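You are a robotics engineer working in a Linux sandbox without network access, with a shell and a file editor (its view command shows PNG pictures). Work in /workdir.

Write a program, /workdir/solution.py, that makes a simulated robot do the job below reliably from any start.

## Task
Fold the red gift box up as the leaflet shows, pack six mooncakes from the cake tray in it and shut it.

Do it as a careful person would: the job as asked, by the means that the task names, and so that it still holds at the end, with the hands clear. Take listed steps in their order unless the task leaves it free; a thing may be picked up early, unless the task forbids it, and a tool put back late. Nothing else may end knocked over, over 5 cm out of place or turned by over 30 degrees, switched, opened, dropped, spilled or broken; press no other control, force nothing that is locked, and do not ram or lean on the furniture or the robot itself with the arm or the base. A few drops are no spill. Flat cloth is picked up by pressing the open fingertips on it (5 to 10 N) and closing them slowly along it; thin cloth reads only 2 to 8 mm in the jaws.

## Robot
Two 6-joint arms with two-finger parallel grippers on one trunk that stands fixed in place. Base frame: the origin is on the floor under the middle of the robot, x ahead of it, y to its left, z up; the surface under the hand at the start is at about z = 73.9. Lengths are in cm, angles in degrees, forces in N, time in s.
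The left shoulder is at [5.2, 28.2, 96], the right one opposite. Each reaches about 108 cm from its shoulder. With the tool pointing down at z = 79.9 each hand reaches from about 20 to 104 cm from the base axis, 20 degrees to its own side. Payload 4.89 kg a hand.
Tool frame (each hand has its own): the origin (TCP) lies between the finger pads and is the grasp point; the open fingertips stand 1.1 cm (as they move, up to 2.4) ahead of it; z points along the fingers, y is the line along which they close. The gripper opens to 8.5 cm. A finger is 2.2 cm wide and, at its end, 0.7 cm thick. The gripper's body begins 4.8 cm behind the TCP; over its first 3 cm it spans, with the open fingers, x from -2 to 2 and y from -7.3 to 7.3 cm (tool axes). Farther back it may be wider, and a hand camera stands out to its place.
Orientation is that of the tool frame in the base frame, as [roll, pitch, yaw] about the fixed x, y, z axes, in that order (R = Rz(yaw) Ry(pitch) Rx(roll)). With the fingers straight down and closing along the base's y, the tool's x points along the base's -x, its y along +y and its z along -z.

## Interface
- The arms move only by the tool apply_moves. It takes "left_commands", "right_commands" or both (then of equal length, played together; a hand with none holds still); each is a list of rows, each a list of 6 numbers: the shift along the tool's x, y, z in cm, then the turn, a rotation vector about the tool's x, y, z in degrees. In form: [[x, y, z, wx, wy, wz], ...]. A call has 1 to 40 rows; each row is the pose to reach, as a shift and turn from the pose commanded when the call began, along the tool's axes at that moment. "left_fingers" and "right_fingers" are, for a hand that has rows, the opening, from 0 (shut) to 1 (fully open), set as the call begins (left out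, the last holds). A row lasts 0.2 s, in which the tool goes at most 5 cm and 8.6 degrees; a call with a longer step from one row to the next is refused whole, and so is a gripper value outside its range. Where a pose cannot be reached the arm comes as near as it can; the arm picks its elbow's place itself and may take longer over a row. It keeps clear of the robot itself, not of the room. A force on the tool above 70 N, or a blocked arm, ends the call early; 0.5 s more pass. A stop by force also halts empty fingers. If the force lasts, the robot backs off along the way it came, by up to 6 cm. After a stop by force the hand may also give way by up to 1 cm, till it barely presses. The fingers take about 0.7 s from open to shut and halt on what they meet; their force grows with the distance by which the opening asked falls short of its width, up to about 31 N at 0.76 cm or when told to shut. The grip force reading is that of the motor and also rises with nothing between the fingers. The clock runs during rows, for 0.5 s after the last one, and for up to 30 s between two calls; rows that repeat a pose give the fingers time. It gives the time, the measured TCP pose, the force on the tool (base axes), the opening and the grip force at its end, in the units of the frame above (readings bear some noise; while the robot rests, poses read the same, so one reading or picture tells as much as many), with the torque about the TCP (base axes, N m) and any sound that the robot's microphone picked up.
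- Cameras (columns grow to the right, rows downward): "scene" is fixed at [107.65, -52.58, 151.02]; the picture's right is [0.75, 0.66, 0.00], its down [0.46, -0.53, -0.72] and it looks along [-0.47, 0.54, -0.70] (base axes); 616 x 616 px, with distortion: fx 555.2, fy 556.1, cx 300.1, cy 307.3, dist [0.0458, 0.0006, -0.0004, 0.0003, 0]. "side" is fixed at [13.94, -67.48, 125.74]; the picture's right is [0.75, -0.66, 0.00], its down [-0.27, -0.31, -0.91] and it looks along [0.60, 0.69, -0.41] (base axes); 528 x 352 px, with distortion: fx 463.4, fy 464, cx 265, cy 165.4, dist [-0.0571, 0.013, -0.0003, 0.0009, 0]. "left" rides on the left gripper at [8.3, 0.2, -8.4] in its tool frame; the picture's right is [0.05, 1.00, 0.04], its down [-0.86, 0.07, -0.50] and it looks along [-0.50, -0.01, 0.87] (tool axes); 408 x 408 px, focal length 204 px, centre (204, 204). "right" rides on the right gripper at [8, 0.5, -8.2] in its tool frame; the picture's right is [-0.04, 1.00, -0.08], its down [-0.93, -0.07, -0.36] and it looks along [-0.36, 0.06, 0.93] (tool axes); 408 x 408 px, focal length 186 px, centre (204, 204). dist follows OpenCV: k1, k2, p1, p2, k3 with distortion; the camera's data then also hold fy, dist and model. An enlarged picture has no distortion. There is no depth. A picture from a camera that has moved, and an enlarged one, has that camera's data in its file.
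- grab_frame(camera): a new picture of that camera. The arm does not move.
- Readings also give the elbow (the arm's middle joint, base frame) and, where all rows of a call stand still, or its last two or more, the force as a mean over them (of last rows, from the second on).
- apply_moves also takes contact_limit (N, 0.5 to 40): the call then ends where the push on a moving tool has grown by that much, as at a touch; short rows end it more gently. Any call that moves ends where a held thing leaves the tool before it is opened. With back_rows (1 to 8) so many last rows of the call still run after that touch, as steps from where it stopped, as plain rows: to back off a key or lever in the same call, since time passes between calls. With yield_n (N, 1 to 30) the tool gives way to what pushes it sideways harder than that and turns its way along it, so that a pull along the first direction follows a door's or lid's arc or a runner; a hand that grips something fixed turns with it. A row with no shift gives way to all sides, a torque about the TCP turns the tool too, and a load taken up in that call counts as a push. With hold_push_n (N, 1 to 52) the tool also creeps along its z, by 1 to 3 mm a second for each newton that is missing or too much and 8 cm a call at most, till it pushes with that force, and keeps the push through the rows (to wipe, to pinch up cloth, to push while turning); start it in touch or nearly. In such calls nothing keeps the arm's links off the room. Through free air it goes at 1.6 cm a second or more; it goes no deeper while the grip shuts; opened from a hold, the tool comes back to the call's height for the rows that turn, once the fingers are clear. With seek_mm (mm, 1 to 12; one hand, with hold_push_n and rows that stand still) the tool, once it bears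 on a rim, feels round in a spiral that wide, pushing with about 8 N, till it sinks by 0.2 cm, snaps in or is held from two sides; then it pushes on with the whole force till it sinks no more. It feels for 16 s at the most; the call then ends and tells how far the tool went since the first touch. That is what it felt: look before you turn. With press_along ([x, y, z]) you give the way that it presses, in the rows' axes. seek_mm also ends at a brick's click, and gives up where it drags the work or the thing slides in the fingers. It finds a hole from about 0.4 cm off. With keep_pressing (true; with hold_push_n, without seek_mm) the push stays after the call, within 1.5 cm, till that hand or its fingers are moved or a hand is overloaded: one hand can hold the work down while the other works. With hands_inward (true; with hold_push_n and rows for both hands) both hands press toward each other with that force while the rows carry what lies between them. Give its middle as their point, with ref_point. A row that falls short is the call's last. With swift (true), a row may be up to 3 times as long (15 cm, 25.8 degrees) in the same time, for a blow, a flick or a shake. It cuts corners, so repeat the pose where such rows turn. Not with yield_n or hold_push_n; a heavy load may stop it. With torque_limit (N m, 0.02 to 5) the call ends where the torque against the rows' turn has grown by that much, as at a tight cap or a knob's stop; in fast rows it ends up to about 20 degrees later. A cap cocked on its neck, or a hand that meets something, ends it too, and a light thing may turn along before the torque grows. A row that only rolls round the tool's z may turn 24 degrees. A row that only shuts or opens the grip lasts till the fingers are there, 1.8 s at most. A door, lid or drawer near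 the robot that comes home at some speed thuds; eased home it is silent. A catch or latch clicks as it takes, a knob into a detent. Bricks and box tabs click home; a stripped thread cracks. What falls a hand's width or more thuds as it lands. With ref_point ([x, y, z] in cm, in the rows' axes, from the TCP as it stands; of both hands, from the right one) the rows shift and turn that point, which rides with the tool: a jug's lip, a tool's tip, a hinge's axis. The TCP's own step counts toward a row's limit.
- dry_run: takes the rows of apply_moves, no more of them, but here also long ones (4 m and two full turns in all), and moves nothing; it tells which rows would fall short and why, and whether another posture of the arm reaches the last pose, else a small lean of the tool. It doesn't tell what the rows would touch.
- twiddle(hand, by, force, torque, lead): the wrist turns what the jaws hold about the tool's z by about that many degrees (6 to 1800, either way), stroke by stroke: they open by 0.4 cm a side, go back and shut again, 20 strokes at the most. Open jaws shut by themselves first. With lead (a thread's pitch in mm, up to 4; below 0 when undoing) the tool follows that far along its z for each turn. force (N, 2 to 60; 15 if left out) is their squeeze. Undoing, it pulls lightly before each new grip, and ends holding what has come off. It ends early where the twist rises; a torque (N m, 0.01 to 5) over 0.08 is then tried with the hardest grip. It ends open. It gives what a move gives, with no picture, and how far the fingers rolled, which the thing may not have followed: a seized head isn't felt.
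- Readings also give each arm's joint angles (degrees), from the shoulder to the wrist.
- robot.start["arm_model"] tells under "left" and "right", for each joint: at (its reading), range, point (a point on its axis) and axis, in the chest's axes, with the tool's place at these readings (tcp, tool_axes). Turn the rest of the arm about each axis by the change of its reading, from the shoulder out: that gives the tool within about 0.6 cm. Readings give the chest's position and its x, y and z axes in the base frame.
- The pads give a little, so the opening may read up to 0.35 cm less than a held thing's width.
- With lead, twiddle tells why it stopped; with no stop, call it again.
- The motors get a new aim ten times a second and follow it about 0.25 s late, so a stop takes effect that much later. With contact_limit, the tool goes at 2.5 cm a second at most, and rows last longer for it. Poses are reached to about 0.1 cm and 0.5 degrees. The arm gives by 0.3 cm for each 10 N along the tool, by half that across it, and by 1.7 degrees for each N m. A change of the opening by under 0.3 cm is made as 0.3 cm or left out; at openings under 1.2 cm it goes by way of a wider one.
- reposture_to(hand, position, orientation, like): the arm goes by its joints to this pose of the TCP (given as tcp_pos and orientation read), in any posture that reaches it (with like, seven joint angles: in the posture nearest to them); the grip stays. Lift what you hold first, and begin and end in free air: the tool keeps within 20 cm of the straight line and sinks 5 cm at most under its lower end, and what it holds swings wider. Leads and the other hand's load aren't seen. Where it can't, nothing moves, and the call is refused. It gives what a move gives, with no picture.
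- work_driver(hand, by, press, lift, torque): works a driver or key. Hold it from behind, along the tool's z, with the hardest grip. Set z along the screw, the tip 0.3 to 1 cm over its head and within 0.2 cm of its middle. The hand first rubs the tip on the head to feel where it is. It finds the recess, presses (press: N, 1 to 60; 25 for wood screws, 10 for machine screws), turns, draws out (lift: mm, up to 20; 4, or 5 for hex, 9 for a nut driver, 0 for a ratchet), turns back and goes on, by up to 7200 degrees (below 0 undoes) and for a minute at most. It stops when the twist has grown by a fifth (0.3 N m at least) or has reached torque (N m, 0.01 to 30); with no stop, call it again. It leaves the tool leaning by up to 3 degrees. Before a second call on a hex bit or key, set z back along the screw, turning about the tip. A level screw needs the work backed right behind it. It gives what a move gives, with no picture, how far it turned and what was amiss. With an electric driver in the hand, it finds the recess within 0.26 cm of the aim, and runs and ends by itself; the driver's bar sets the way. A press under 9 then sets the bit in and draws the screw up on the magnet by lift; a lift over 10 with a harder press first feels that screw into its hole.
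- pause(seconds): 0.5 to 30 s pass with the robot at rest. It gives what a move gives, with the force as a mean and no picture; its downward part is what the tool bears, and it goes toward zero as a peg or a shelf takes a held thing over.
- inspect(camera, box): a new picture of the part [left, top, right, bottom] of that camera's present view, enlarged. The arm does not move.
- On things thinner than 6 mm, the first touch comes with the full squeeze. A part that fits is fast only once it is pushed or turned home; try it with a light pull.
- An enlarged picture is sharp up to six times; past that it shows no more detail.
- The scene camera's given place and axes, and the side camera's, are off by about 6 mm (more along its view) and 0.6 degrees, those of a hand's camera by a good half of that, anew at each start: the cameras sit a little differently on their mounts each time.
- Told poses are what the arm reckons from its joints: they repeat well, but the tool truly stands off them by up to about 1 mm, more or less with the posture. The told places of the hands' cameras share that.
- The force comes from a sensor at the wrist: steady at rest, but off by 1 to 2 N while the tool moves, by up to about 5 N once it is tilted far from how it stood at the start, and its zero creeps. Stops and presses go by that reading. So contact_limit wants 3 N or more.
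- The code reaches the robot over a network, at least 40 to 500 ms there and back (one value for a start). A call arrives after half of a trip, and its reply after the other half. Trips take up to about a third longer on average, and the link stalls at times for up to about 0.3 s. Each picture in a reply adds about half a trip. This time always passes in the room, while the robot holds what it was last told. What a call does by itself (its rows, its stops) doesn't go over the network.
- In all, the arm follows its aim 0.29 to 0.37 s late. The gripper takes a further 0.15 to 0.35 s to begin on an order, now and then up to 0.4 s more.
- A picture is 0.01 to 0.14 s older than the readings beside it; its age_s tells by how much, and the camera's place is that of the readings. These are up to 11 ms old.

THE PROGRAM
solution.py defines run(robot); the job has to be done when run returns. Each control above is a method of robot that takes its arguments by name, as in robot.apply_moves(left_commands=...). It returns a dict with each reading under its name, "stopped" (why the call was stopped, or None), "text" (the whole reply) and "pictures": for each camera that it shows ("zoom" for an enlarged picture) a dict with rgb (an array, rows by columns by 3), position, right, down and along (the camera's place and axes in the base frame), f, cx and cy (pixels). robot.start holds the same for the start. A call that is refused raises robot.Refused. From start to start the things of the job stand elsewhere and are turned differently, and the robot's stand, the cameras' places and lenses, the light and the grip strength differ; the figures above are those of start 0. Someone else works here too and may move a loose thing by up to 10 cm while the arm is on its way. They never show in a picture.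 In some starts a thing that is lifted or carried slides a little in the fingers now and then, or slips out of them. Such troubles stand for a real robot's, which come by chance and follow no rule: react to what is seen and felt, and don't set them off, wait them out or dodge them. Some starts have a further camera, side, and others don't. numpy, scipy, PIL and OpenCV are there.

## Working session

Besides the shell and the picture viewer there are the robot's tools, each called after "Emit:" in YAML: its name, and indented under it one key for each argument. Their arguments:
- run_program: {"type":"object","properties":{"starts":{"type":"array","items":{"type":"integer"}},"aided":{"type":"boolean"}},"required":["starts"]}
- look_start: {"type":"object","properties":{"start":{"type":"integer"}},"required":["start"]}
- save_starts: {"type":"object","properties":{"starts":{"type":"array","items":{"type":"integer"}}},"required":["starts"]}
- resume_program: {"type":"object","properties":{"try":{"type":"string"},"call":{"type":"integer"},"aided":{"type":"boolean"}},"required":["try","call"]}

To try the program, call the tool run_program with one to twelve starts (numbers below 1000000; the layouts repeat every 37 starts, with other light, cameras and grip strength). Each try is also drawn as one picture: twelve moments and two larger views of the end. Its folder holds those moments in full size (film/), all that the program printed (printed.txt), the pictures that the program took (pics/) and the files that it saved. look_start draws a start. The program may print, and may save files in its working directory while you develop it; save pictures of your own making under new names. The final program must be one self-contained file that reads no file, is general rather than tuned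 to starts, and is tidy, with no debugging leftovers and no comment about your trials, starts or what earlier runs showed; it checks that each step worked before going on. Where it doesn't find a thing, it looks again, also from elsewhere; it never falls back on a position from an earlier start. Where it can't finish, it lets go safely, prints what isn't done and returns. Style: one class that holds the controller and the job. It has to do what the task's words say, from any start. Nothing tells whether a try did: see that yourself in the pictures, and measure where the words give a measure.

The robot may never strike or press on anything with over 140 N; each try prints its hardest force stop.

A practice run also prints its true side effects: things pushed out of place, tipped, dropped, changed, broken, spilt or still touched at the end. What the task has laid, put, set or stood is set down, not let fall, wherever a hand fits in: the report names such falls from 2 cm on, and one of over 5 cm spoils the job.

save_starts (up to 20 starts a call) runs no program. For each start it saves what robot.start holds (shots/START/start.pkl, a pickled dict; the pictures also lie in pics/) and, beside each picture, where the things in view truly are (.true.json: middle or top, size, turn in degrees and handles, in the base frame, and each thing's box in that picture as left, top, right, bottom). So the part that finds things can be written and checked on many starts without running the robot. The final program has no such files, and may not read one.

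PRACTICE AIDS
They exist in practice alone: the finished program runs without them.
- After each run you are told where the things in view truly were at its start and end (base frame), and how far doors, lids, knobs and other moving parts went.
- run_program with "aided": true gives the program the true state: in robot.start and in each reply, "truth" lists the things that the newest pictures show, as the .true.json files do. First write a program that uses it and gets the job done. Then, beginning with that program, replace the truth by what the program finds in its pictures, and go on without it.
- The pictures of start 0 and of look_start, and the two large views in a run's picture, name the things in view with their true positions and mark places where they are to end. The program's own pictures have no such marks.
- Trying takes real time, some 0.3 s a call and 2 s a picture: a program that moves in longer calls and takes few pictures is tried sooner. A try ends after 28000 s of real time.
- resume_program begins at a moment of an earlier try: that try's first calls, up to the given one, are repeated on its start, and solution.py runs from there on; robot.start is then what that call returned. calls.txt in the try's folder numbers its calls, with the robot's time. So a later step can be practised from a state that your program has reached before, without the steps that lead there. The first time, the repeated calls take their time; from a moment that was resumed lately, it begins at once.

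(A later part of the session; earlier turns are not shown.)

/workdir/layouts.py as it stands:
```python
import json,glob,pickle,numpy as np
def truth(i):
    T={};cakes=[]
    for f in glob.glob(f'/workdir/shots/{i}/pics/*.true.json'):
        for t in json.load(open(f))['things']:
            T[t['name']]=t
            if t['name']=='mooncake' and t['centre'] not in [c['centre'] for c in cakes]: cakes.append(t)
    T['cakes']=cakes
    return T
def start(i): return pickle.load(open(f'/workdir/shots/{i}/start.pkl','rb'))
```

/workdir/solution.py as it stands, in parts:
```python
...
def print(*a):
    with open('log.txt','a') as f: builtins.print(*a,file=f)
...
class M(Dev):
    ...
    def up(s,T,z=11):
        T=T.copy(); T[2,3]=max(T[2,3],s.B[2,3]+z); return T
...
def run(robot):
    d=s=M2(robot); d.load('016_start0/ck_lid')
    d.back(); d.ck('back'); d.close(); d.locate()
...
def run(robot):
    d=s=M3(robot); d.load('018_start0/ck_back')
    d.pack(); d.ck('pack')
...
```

```bash
mkdir -p /workdir/src && cd /workdir && rm -f e?.py e4?.py && cat > src/a_head.py <<'E'
"""Folds the red gift box as its leaflet shows, packs six mooncakes in it and shuts it.

Lengths are in cm, angles in degrees and forces in N. The box frame has its origin on the table
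under the middle of the box's floor, with y toward the lid and z up.
"""
import itertools
import re

import cv2
import numpy as np
from scipy import ndimage, optimize
from scipy.spatial import cKDTree
from scipy.spatial.distance import cdist
from scipy.spatial.transform import Rotation

X, Y, Z = np.eye(3)
HANDS = ("left", "right")
OTHER = {"left": "right", "right": "left"}
OUTWARD = {"left": 1, "right": -1}
CARD = 0.15  # thickness of the card
WALL = 5.2  # height of the box's walls
LID = 13.77  # from the lid's hinge to the flap's
BRIM = 4.47  # depth of the wings and of the flap


def mirrored(half):
    return half + [(-x, y) for x, y in reversed(half)]


def cut_blank():
    """Panel name -> (parent, a point of its crease, its way out from the crease, flat outline)."""
    panels = {
        "floor": (None, (0, 0), (0, 1), mirrored([(9.6, -7.2), (9.6, 7.2)])),
        "front wall": ("floor", (0, -7.2), (0, -1), mirrored([(9.73, -7.2), (9.73, -12.4)])),
        "wall top": ("front wall", (0, -12.4), (0, -1), mirrored([(9.4, -12.4), (9.4, -12.9)])),
        "inner wall": ("wall top", (0, -12.9), (0, -1), mirrored(
            [(9.4, -12.9), (9.1, -17.87), (7, -17.87), (7, -18.08), (3.7, -18.08), (3.7, -17.87)])),
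        "back wall": ("floor", (0, 7.2), (0, 1), mirrored([(9.73, 7.2), (9.73, 12.4)])),
        "lid": ("back wall", (0, 12.4), (0, 1), mirrored([(9.3, 12.4), (9.3, 26.17)])),
        "flap": ("lid", (0, 26.17), (0, 1), mirrored([(8.8, 26.17), (7.65, 30.64)])),
    }
    wing = [(9.3, 12.85), (10, 13), (10.8, 13.5), (11.4, 14.1), (13.77, 17.87), (13.77, 23.95), (9.3, 25.7)]
    for end, sx in (("near", -1), ("far", 1)):
        side = [(9.6, -6.95), (14.8, -6.95), (14.8, 6.95), (9.6, 6.95)]
        panels[f"{end} side"] = ("floor", (sx * 9.6, 0), (sx, 0), np.multiply(side, (sx, 1)))
        panels[f"{end} wing"] = ("lid", (sx * 9.3, 20.5), (sx, 0), np.multiply(wing, (sx, 1)))
        for corner, sy, far in (("front", -1, 12.9), ("back", 1, 12.57)):
            ear = [(9.8, 6.95), (14.66, 6.95), (14.66, far - 2), (13.67, far), (9.8, far)]
            panels[f"{end} {corner} ear"] = (f"{end} side", (sx * 9.6, sy * 6.95), (0, sy), np.multiply(ear, (sx, sy)))
    return {name: (parent, np.append(hinge, CARD / 2), np.append(out, 0.0), np.insert(np.array(outline, float), 2, CARD / 2, 1))
            for name, (parent, hinge, out, outline) in panels.items()}


PANELS = cut_blank()


def cos(angle):
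    return np.cos(np.radians(angle))


def sin(angle):
    return np.sin(np.radians(angle))


def unit(vectors):
    return vectors / (np.linalg.norm(vectors, axis=-1, keepdims=True) + 1e-9)


def turn(vector):
    """The matrix of a rotation vector."""
    return cv2.Rodrigues(np.radians(np.asarray(vector, float)))[0]


def pose(position, rotation=np.eye(3)):
    matrix = np.eye(4)
    matrix[:3, :3], matrix[:3, 3] = rotation, position
    return matrix


def carry(matrix, points):
    return np.asarray(points) @ matrix[:3, :3].T + matrix[:3, 3]


def attitude(yaw=0, lean=(0, 0)):
    """Fingers down, the camera toward -x at yaw 0, and the wrist leaning toward (x, y) by that much."""
    return turn([-lean[1], lean[0], 0]) @ turn(yaw * Z) @ np.diag([-1.0, 1, -1])


def attitude_of(tcp):
    """(yaw, lean x, lean y) of a hand's pose."""
    back = -tcp[:3, 2]
    lean = unit(back[:2]) * np.degrees(np.arctan2(np.hypot(*back[:2]), back[2]))
    ahead = -turn([lean[1], -lean[0], 0]) @ tcp[:3, 0]
    return np.array([np.degrees(np.arctan2(ahead[1], ahead[0])), *lean])


def finger_length(opening):
    """How far the fingertips stand ahead of the TCP."""
    return np.interp(opening, [0, 2, 4, 6, 7.5, 8.5], [2.4, 2.38, 2.22, 1.9, 1.5, 1.1])


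def fingertip(point, rotation, opening=0):
    """The TCP pose that puts the middle of the fingertips at a point."""
    return pose(point, rotation) @ pose(-finger_length(opening) * Z)


def gap(a, b):
    """Distance and angle between two poses."""
    trace = np.sum(a[:3, :3] * b[:3, :3])
    return np.linalg.norm(a[:3, 3] - b[:3, 3]), np.degrees(np.arccos(np.clip((trace - 1) / 2, -1, 1)))


def blend(a, b, share):
    """A pose between two others; the yaw never passes through 180 degrees, where the wrist ends."""
    yaw, *lean = attitude_of(a) * (1 - share) + attitude_of(b) * share
    return pose(a[:3, 3] * (1 - share) + b[:3, 3] * share, attitude(yaw, lean))


def subdivide(paths, step, swing=7.5):
    """Cuts the hands' equally long paths into common rows, without their first poses."""
    rows = {hand: [] for hand in paths}
    for legs in zip(*(zip(path, path[1:]) for path in paths.values())):
        size = max(max(gap(a, b)[0] / step, np.linalg.norm(attitude_of(a) - attitude_of(b)) / swing) for a, b in legs)
        count = max(1, int(np.ceil(size - 1e-6)))
        for hand, (a, b) in zip(paths, legs):
            rows[hand] += [blend(a, b, (k + 1) / count) for k in range(count)]
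    return rows


def fold(angles):
    """Panel name -> the motion that takes it from the flat blank to its place in the box frame."""
    frames = {None: np.eye(4)}
    for name, (parent, hinge, out, _) in PANELS.items():
        rotation = turn(angles[name] * np.array([out[1], -out[0], 0]))
        frames[name] = frames[parent] @ pose(hinge - rotation @ hinge, rotation)
    return frames


def rim_points(outline, spacing):
    """Points along a polygon's sides, and the sides' directions there."""
    points, ways = [], []
    for a, b in zip(outline, np.roll(outline, -1, 0)):
        count = int(np.linalg.norm(b - a) / spacing + 0.3)
        points += [a + (b - a) * (k + 0.5) / count for k in range(count)]
        ways += [unit(b - a)] * count
    return np.array(points), np.array(ways)


RIMS = {name: rim_points(panel[3], 0.7) for name, panel in PANELS.items()}


def sample(image, pixels, outside=np.nan):
    """An image's values at (column, row) places."""
    return ndimage.map_coordinates(image, [pixels[..., 1], pixels[..., 0]], output=float, order=1, cval=outside)


def shade(image, hull, value=1):
    """Fills a polygon that is given in fractions of pixels."""
    cv2.fillPoly(image, [np.round(np.clip(hull, -4000, 4000) * 16).astype(np.int32)], value, shift=4)


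E
cat > src/b_arms.py <<'E'
class BoxPacker:
    """The controller of both arms, their eyes and the job."""

    def __init__(self, robot):
        self.robot = robot
        self.reading = robot.start
        self.aim = {hand: self.measured(hand) for hand in HANDS}
        self.jaws = {hand: min(self.width(hand), 8.5) for hand in HANDS}
        self.lens = {hand: np.linalg.inv(self.aim[hand]) @ self.camera_pose(robot.start["pictures"][hand]) for hand in HANDS}
        self.mount_error = {camera: np.zeros(6) for camera in robot.start["pictures"]}
        self.overviews = {camera: self.view(camera, picture) for camera, picture in robot.start["pictures"].items()}
        self.card_red = {}  # camera -> redness of the table and of the card
        self.table = 74.0
        self.place = None  # x, y and yaw of the box
        self.angles = dict.fromkeys(PANELS, 0.0)
        self.bent = set()  # panels whose creases have been worked on
        self.table_edge = None  # inward normal and offset of the edge next to the robot
        self.fixtures = np.zeros((0, 3))  # points on the leaflet and over the tray
        self.cakes = []
        self.cake_size = np.array([4.6, 2.6])  # diameter and height, until they are measured

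    # ---------------------------------------------------------------- readings and motion

    def measured(self, hand):
        rotation = Rotation.from_euler("xyz", self.reading[hand + "_orientation"], degrees=True)
        return pose(self.reading[hand + "_tcp_pos"], rotation.as_matrix())

    def force(self, hand):
        return np.array(self.reading.get(hand + "_mean force", self.reading[hand + "_wrist_force"]))

    def width(self, hand):
        return self.reading[hand + "_gripper_width"]

    def squeeze(self, hand):
        return self.reading[hand + "_finger_force"]

    def move(self, paths=None, jaws=None, step=4.5, dwell=0, touch=None, loaded=False):
        """Takes hands through lists of poses, together, and tells whether they got to the end.

        A push that grows by `touch` ends the move; so does losing the load of a `loaded` hand.
        """
        jaws = dict(jaws or {})
        paths = {hand: [self.aim[hand]] for hand in jaws} | (paths or {})
        count = max(map(len, paths.values())) + dwell
        rows = subdivide({hand: [self.aim[hand], *path] + [path[-1]] * (count - len(path))
                          for hand, path in paths.items()}, step)
        self.jaws.update(jaws)
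        done, total = 0, len(next(iter(rows.values())))
        while done < total:
            order = {"contact_limit": touch} if touch else {}
            order |= {hand + "_fingers": float(np.clip(jaws.pop(hand) / 8.5, 0, 1)) for hand in list(jaws)}
            for hand in rows:
                steps = np.linalg.inv(self.aim[hand]) @ np.array(rows[hand][done:done + 40])
                turns = Rotation.from_matrix(steps[:, :3, :3]).as_rotvec(degrees=True)
                order[hand + "_commands"] = np.hstack([steps[:, :3, 3], turns]).tolist()
            self.reading = self.robot.apply_moves(**order)
            why = self.reading["stopped"]
            for hand in rows:
                self.aim[hand] = self.measured(hand) if why else rows[hand][done:done + 40][-1]
            if not why:
                done += 40
            elif "left the tool" in why and not loaded:
                row = re.search(r"row (\d+)", why)
                done += max(1, int(row[1]) - 2) if row else 1
                rows_left = subdivide({hand: [self.aim[hand], *rows[hand][min(done, total - 1):]] for hand in rows}, step)
                rows, done, total = rows_left, 0, len(next(iter(rows_left.values())))
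            elif touch or loaded:
                return False
            else:
                raise RuntimeError(why)
        return True

    # ---------------------------------------------------------------- reach and clearance

    def hand_spheres(self, hand, opening):
        """Spheres (x, y, z, radius) in the tool frame that cover a hand and its camera, fingers first."""
        pad, tip = opening / 2, finger_length(opening)
        finger = [(x, pad + y, tip - z, r) for y, z, r in ((0.4, 0.5, 0.55), (0.55, 1.7, 0.65), (0.7, 3.1, 0.8))
                  for x in (-0.55, 0.55)]
        finger += [(x, pad + 0.75, tip - 4.6, 0.95) for x in (-1.1, 1.1)]
        finger += [(0, pad + 2.4, tip - 5.3, 0.9), (0, 4.1 + 0.58 * pad, -4.6 - 0.42 * pad, 1.1),
                   (0, 5.5 + 0.15 * pad, -6.3 - 0.56 * pad, 1.2), (0, 1 + pad / 2, -5.2, 2.1), (0, 1.6, -8.4, 3.1)]
        spheres = [(x, side * y, z, r) for x, y, z, r in finger for side in (-1, 1)]
        spheres += [(0, 0, -11.7, 4.2), (0, 0, -15.7, 4.4), (0, 0, -20, 4.6), (0, 0, -24.2, 5), (0, 0, -27.5, 4.5)]
        spheres += [(-4.5, 0, -12, 2.7), (5.5, 0, -10.5, 1.5), (*carry(self.lens[hand], -1.6 * Z), 2.7)]
        return np.array(spheres)

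    def posture(self, hand, tcps, opening):
        """For each TCP pose, the centres of the spheres that cover arm and hand; their radii; the reach to spare."""
        tcps = np.reshape(tcps, (-1, 4, 4))
        side = OUTWARD[hand]
        shoulder = np.array([6, side * 42, 96.0])
        wrist = tcps[:, :3, 3] - 24.2 * tcps[:, :3, 2]
        dx, dy = (wrist - shoulder)[:, :2].T
        heading = np.arctan2(dy, dx) + side * np.arcsin(np.minimum(1, 13.4 / np.hypot(dx, dy)))
        across = np.stack([-np.sin(heading), np.cos(heading), 0 * heading], 1)
        link = unit(np.cross(tcps[:, :3, 2], across))
        knee = wrist - 10 * link
        forearm_end = knee + side * 13.4 * across
        span = np.linalg.norm(forearm_end - shoulder, axis=1)
        way = unit(forearm_end - shoulder)
        along = np.minimum(42.5, (span ** 2 + 42.5 ** 2 - 39.2 ** 2) / (2 * span))[:, None]
        elbow = shoulder + along * way + np.sqrt(42.5 ** 2 - along ** 2) * np.cross(way, across)
        roll = np.degrees(np.arccos(np.clip(-np.sum(tcps[:, :3, 0] * link, 1), -1, 1)))
        arm = [wrist - 5 * link, knee, knee - 3 * link] + [knee + side * d * across for d in (6, 11, 15)]
        arm += [forearm_end + (elbow - forearm_end) * share for share in (0.15, 0.3, 0.45, 0.6)]
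        own = self.hand_spheres(hand, opening)
        centres = np.einsum("nij,kj->nki", tcps[:, :3, :3], own[:, :3]) + tcps[:, None, :3, 3]
        return (np.concatenate([centres, np.stack(arm, 1)], 1), np.append(own[:, 3], [4.8] * len(arm)),
                np.minimum(80.7 - span, (168 - roll) / 4))

E
cat > src/c_eyes.py <<'E'
    # ---------------------------------------------------------------- pictures

    @staticmethod
    def camera_pose(picture):
        return pose(picture["position"], np.transpose([picture["right"], picture["down"], picture["along"]]))

    def view(self, camera, picture):
        """A picture with its redness, its camera's pose and the part of it that the robot leaves open."""
        rgb = cv2.GaussianBlur(np.asarray(picture["rgb"], np.float32), (0, 0), 0.8)
        view = {"camera": camera, "rgb": rgb, "red": (rgb[..., 0] - rgb[..., 1]) / (rgb[..., 0] + rgb[..., 1] + 8),
                "pose": self.camera_pose(picture), "dist": picture.get("dist"),
                "mount": self.measured(camera)[:3, :3] if camera in HANDS else np.eye(3),
                "focal": np.array([picture["f"], picture.get("fy") or picture["f"]]),
                "centre": np.array([picture["cx"], picture["cy"]]) - 0.5, "open": np.ones(rgb.shape[:2], np.uint8)}
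        ring = np.arange(0, 360, 30)[:, None]
        for hand in HANDS:
            centres, radii, _ = self.posture(hand, self.measured(hand), self.width(hand))
            for centre, radius in zip(centres[0], radii + (0.5 if camera == hand else 0.9)):
                ray = centre - view["pose"][:3, 3]
                if ray @ view["pose"][:3, 2] > radius + 1:
                    a = unit(np.cross(ray, view["pose"][:3, 0]))
                    disc = centre + radius * (cos(ring) * a + sin(ring) * unit(np.cross(ray, a)))
                    shade(view["open"], self.project(view, disc), 0)
        return view

    def project(self, view, points, error=None):
        """Pixels of points in the base frame, with the camera's mounting error taken out."""
        error = self.mount_error[view["camera"]] if error is None else error
        axes = turn(view["mount"] @ error[3:]) @ view["pose"][:3, :3]
        seen = (points - view["pose"][:3, 3] - view["mount"] @ error[:3]) @ axes
        flat = seen[..., :2] / np.maximum(seen[..., 2:], 0.3)
        if view["dist"] is not None:
            k1, k2, p1, p2, k3 = view["dist"]
            x, y = flat[..., :1], flat[..., 1:]
            r2 = np.minimum(x * x + y * y, 1.5)
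            skew = np.concatenate([2 * p1 * x * y + p2 * (r2 + 2 * x * x), 2 * p2 * x * y + p1 * (r2 + 2 * y * y)], -1)
            flat = flat * (1 + k1 * r2 + k2 * r2 ** 2 + k3 * r2 ** 3) + skew
        return flat * view["focal"] + view["centre"]

    def snap(self, camera, middle=None, radius=32):
        """A new view; of a fixed camera, enlarged round a point if one is given."""
        if middle is None or camera in HANDS:
            return self.view(camera, self.robot.grab_frame(camera=camera)["pictures"][camera])
        whole = self.overviews[camera]
        size = np.array(whole["red"].shape[::-1])
        half = min(whole["focal"][0] * radius / np.linalg.norm(middle - whole["pose"][:3, 3]), size.min() / 2)
        centre = np.clip(self.project(whole, middle), half, size - half)
        box = [int(value) for value in (*(centre - half), *(centre + half))]
        return self.view(camera, self.robot.inspect(camera=camera, box=box)["pictures"]["zoom"])

    def level_grid(self, middle, radius, cell, height):
        """A square of points on a level plane; rows go with x and columns with y."""
        steps = np.arange(-radius, radius + cell / 2, cell)
        x, y = np.meshgrid(middle[0] + steps, middle[1] + steps, indexing="ij")
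        return np.stack([x, y, np.full_like(x, self.table + height)], -1)

    # ---------------------------------------------------------------- seeing the box

    def box_frame(self, place=None):
        x, y, yaw = self.place if place is None else place
        return pose([x, y, self.table], turn(yaw * Z))

    def silhouette(self, view, place, angles):
        mask = np.zeros_like(view["open"])
        box, frames = self.box_frame(place), fold(angles)
        for name, panel in PANELS.items():
            shade(mask, self.project(view, carry(box @ frames[name], panel[3])))
        return mask

    def search_box(self, views):
        """The place on the table where the box's shape stands out most as red."""
        middle = np.array([72.0, 10.0]) if self.place is None else self.place[:2]
        yaws = np.arange(-180, 180, 5) if self.place is None else self.place[2] + np.arange(-60, 61, 4)
        reach = 50 if self.place is None else 18
        wide, narrow = (self.level_grid(middle, radius, 0.5, 0) for radius in (reach + 36, 36))
        scores = 0
        for view in views:
            pixels = self.project(view, wide)
            seen = (sample(view["open"], pixels, 0) > 0.99).astype(np.float32)
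            red = np.nan_to_num(sample(view["red"], pixels)).astype(np.float32)
            if seen.sum() < 4000:
                continue
            card = self.card_red[view["camera"]][1] if view["camera"] in self.card_red else np.sort(red[seen > 0])[-1200]
            vote = np.clip((red - card) / 0.05 + 1.8, -1, 1).astype(np.float32) * seen
            shapes = (sample(self.silhouette(view, [*middle, yaw], self.angles), self.project(view, narrow), 0) for yaw in yaws)
            scores = scores + np.array([cv2.matchTemplate(vote, shape.astype(np.float32), cv2.TM_CCORR) for shape in shapes])
        if np.max(scores) < 300:
            raise RuntimeError("the box is not in sight")
        best, row, column = np.unravel_index(np.argmax(scores), scores.shape)
        return np.array([*(middle + np.array([row, column]) * 0.5 - reach), yaws[best]], float)

    def match_outline(self, view, place, angles, reach):
        """Pairs points on the model's outline with the nearest red-to-not-red edges within `reach` cm.

        Gives the points' panels, the points in the flat blank, the edges' pixels and outward
        normals, the cm that a pixel spans, and the number of outline points that are in sight.
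        """
        box, frames = self.box_frame(place), fold(angles)
        owner, flat, points, ways = [], [], [], []
        for index, (name, (rim, along)) in enumerate(RIMS.items()):
            frame = box @ frames[name]
            face = rim + Z * CARD / 2 * np.sign(frame[:3, 2] @ (view["pose"][:3, 3] - carry(frame, rim[0])))
            owner += [index] * len(rim)
            flat.append(face), points.append(carry(frame, face)), ways.append(along @ frame[:3, :3].T)
        owner, flat, points, ways = np.array(owner), np.vstack(flat), np.vstack(points), np.vstack(ways)
        pixels = self.project(view, points)
        normals = unit(self.project(view, points + 0.1 * ways) - pixels) @ np.array([[0, 1], [-1, 0]])
        scale = (points - view["pose"][:3, 3]) @ view["pose"][:3, 2] / view["focal"][0]
        mask = self.silhouette(view, place, angles)
        ahead, behind = (sample(mask, pixels + sign * np.array([2.5, 4, 6])[:, None, None] * normals).mean(0) for sign in (1, -1))
        normals[ahead > behind] *= -1
        keep = (np.minimum(ahead, behind) < 0.05) & (np.maximum(ahead, behind) > 0.6) & (scale * view["focal"][0] > 4)
        keep &= sample(view["open"], pixels, 0) > 0.99
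        owner, flat, pixels, normals, scale = owner[keep], flat[keep], pixels[keep], normals[keep], scale[keep]
        if keep.sum() < 5:
            return owner[:0], flat[:0], pixels[:0], normals[:0], scale[:0], 0
        steps = np.arange(-40, 40.1, 0.5)
        line = pixels[:, None] + steps[:, None] * normals[:, None]
        red = np.where(sample(view["open"], line, 0) > 0.99, sample(view["red"], line), np.nan)
        drop = -ndimage.gaussian_filter1d(red, 2, axis=1, order=1, truncate=3)
        inside, beyond = np.roll(red, 6, 1), np.roll(red, -6, 1)
        table, card = self.card_red[view["camera"]]
        level = (table + card) / 2
        good = (inside > level) & (beyond < level + 0.2 * (card - table)) & (drop > 0.04 * (card - table))
        offset = np.abs(steps) / np.maximum(reach / scale, 2.5)[:, None]
        merit = np.where(good & (offset < 1), drop * (1 - 0.3 * offset ** 2), 0)
        best, rows = np.clip(merit.argmax(1), 1, len(steps) - 2), np.arange(len(merit))
        before, peak, after = (drop[rows, best + k] for k in (-1, 0, 1))
        found = (merit.max(1) > 0) & (2 * peak > before + after)
        shift = steps[best] + 0.25 * np.clip((after - before) / np.where(found, 2 * peak - before - after, 1), -2, 2)
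        edges = pixels + shift[:, None] * normals
        return owner[found], flat[found], edges[found], normals[found], scale[found], len(found)

    def learn_colours(self, views, place):
        """Notes how red the card and the table round it look to each camera."""
        for camera in {view["camera"] for view in views}:
            card, table = [], []
            for view in (view for view in views if view["camera"] == camera):
                mask = self.silhouette(view, place, self.angles)
                card += list(view["red"][(cv2.erode(mask, np.ones((9, 9))) & view["open"]) > 0])
                ring = cv2.dilate(mask, np.ones((49, 49))) - cv2.dilate(mask, np.ones((19, 19)))
                table += list(view["red"][(ring & view["open"]) > 0])
            if min(len(card), len(table)) > 300:
                self.card_red[camera] = np.percentile(table, 65), np.median(card)

    def fit_box(self, views, place, calibrate=False):
        """Fits the box's place and bent creases, or else the cameras' mounts, to its outline in the views.

        Gives the place, the angles, the mounting errors and, for each view, how many points of
        the outline agree and how many are in sight.
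        """
        views = [view for view in views if view["camera"] in self.card_red]
        creases = sorted(self.bent)
        cameras = sorted({view["camera"] for view in views}) if calibrate else []
        guess = np.concatenate([place, [self.angles[name] for name in creases], np.zeros(6 * len(cameras))])
        doubt = np.concatenate([[2, 2, 6], [8] * len(creases), *([[0.6] * 6] * len(cameras))])

        def unpack(values):
            errors = values[3 + len(creases):].reshape(-1, 6)
            return values[:3], self.angles | dict(zip(creases, values[3:])), self.mount_error | dict(zip(cameras, errors))

        def misfits(values, matches):
            where, angles, errors = unpack(values)
            folded = fold(angles)
            frames = self.box_frame(where) @ np.array([folded[name] for name in PANELS])
            for view, (owner, flat, edges, normals, scale, _) in zip(views, matches):
                points = np.einsum("nij,nj->ni", frames[owner, :3, :3], flat) + frames[owner, :3, 3]
                yield np.sum((self.project(view, points, errors[view["camera"]]) - edges) * normals, 1) * scale

        def cost(values, matches, tolerance):
            misfit = np.concatenate(list(misfits(values, matches)))
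            return np.append(misfit / (1 + (misfit / tolerance) ** 2) ** 0.4, 0.15 * (values - guess) / doubt)

        values, kept = guess, self.mount_error
        for reach in (2.2, 1.2, 0.6, 0.4):
            where, angles, self.mount_error = unpack(values)
            matches = [self.match_outline(view, where, angles, reach) for view in views]
            values = optimize.least_squares(cost, values, args=(matches, reach / 3), x_scale=doubt, max_nfev=8).x
        counts = [(np.sum(np.abs(misfit) < 0.2), match[-1]) for misfit, match in zip(misfits(values, matches), matches)]
        result = *unpack(values), np.array(counts)
        self.mount_error = kept
        return result

E
cat > build.sh <<'E'
#!/bin/bash
# build.sh [devfile]: core.py = the parts; solution.py = core + run() or a dev tail
cd /workdir; cat src/[a-y]_*.py > core.py
if [ -n "$1" ]; then cat core.py dev.py $1 > solution.py; else cat core.py src/z_run.py > solution.py; fi
python -m py_compile solution.py
E
chmod +x build.sh; cat src/[a-y]_*.py > core.py
cat > t1.py <<'E'
from core import *
from layouts import *
import time,types
np.set_printoptions(precision=2,suppress=True,linewidth=200)
for i in range(20):
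    s=start(i); b=truth(i)['red gift box']
    t=time.time(); p=BoxPacker(types.SimpleNamespace(start=s))
    vs=[v for c,v in p.overviews.items() if c not in HANDS]
    pl=p.search_box(vs[:1]); t1=time.time()-t
    p.table=b['centre'][2]-.07
    vs=list(p.overviews.values())
    p.learn_colours(vs,pl)
    t=time.time(); w,a,e,c=p.fit_box(vs,pl,True)
    tr=np.array([*b['centre'][:2],b['yaw']])
    print(i,pl-tr,w-tr,c.tolist(),{k:np.round(v,2).tolist() for k,v in p.card_red.items() if k in('scene','left')}.values().__repr__()[12:0],np.array([p.card_red.get(k,(0,0)) for k in('scene','left')]).ravel(),round(t1,1),round(time.time()-t,1))
E
python t1.py
```

```text
0 [-1.4  1.8  2. ] [ 0.16 -0.15 -0.47] [[197, 201], [74, 74], [160, 160], [196, 203]]  [0.13 0.36 0.2  0.41] 0.3 0.4
1 [ 0.6 -0.6  0. ] [0.26 0.15 0.61] [[205, 207], [46, 46], [194, 198], [180, 197]]  [0.15 0.37 0.19 0.44] 0.3 0.4
2 [0.4 0.8 0. ] [ 0.1  -0.19  0.34] [[205, 205], [152, 162], [191, 200]]  [0.17 0.41 0.19 0.43] 0.3 0.3
3 [-0.3  0.8 -1. ] [ 0.37  0.18 -0.29] [[210, 210], [54, 57], [127, 134], [187, 193]]  [0.06 0.33 0.11 0.37] 0.3 0.3
4 [ 1.1 -5.6  2. ] [ 0.56 -0.3   0.  ] [[195, 197], [20, 66], [177, 179], [188, 196]]  [0.09 0.36 0.1  0.36] 0.3 0.4
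5 [ 2.2 -0.2 -1. ] [0.36 0.22 0.34] [[213, 213], [29, 29], [197, 201], [200, 210]]  [0.1  0.38 0.08 0.39] 0.3 0.4
6 [-0.2 -0.2 -2. ] [-0.1  -0.26 -0.46] [[187, 190], [30, 33], [140, 142], [206, 209]]  [0.11 0.42 0.11 0.44] 0.3 0.3
7 [-1.1  1.  -2. ] [-0.06  0.02 -0.59] [[211, 211], [63, 68], [163, 165], [204, 208]]  [0.05 0.38 0.05 0.36] 0.3 0.3
8 [-1.8  1.  -3. ] [ 0.02  0.05 -0.13] [[205, 208], [89, 89], [200, 206], [154, 164]]  [0.22 0.41 0.27 0.48] 0.3 0.3
9 [  1.1  14.8 185. ] [  1.02  13.1  183.96] [[65, 210], [13, 56], [55, 171], [63, 161]]  [0.22 0.44 0.18 0.41] 0.3 0.4
10 [-0.1 -0.9 -1. ] [ 0.27 -0.28 -0.28] [[203, 211], [68, 81], [186, 198], [152, 175]]  [0.19 0.48 0.21 0.5 ] 0.3 0.3
11 [ 0.3 -0.6  2. ] [-0.18  0.1   0.15] [[212, 212], [51, 54], [180, 183], [193, 201]]  [0.16 0.4  0.17 0.42] 0.3 0.3
12 [ 0.6 -0.8 -3. ] [ 0.31 -0.55 -0.35] [[189, 206], [30, 40], [143, 166], [153, 180]]  [0.08 0.33 0.06 0.36] 0.3 0.4
13 [ 0.1 -0.2  2. ] [0.07 0.13 0.2 ] [[210, 211], [29, 29], [168, 171], [180, 190]]  [0.23 0.4  0.21 0.4 ] 0.3 0.4
14 [-0.5 -0.1  0. ] [ 0.14 -0.1  -0.56] [[203, 203], [56, 56], [206, 210], [195, 207]]  [0.14 0.47 0.06 0.36] 0.3 0.4
15 [-0.7 -0.1 -3. ] [-0.09 -0.32 -0.52] [[210, 210], [60, 60], [150, 160], [204, 208]]  [0.11 0.4  0.11 0.4 ] 0.3 0.3
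16 [ 0.  -0.9 -2. ] [-0.15 -0.1  -0.3 ] [[209, 209], [44, 44], [172, 184], [181, 194]]  [0.11 0.44 0.08 0.4 ] 0.3 0.3
17 [-0.1  0.4  1. ] [ 0.23  0.17 -0.21] [[210, 210], [87, 87], [113, 124], [189, 200]]  [0.18 0.39 0.16 0.39] 0.3 0.4
18 [-1.1  0.2 -2. ] [-0.    0.31  0.6 ] [[209, 210], [78, 79], [170, 171], [187, 193]]  [0.15 0.35 0.13 0.33] 0.2 0.4
19 [-0.3  0.9  1. ] [ 0.19 -0.22 -0.27] [[207, 211], [61, 61], [210, 210], [183, 200]]  [0.2  0.46 0.14 0.42] 0.3 0.3
```

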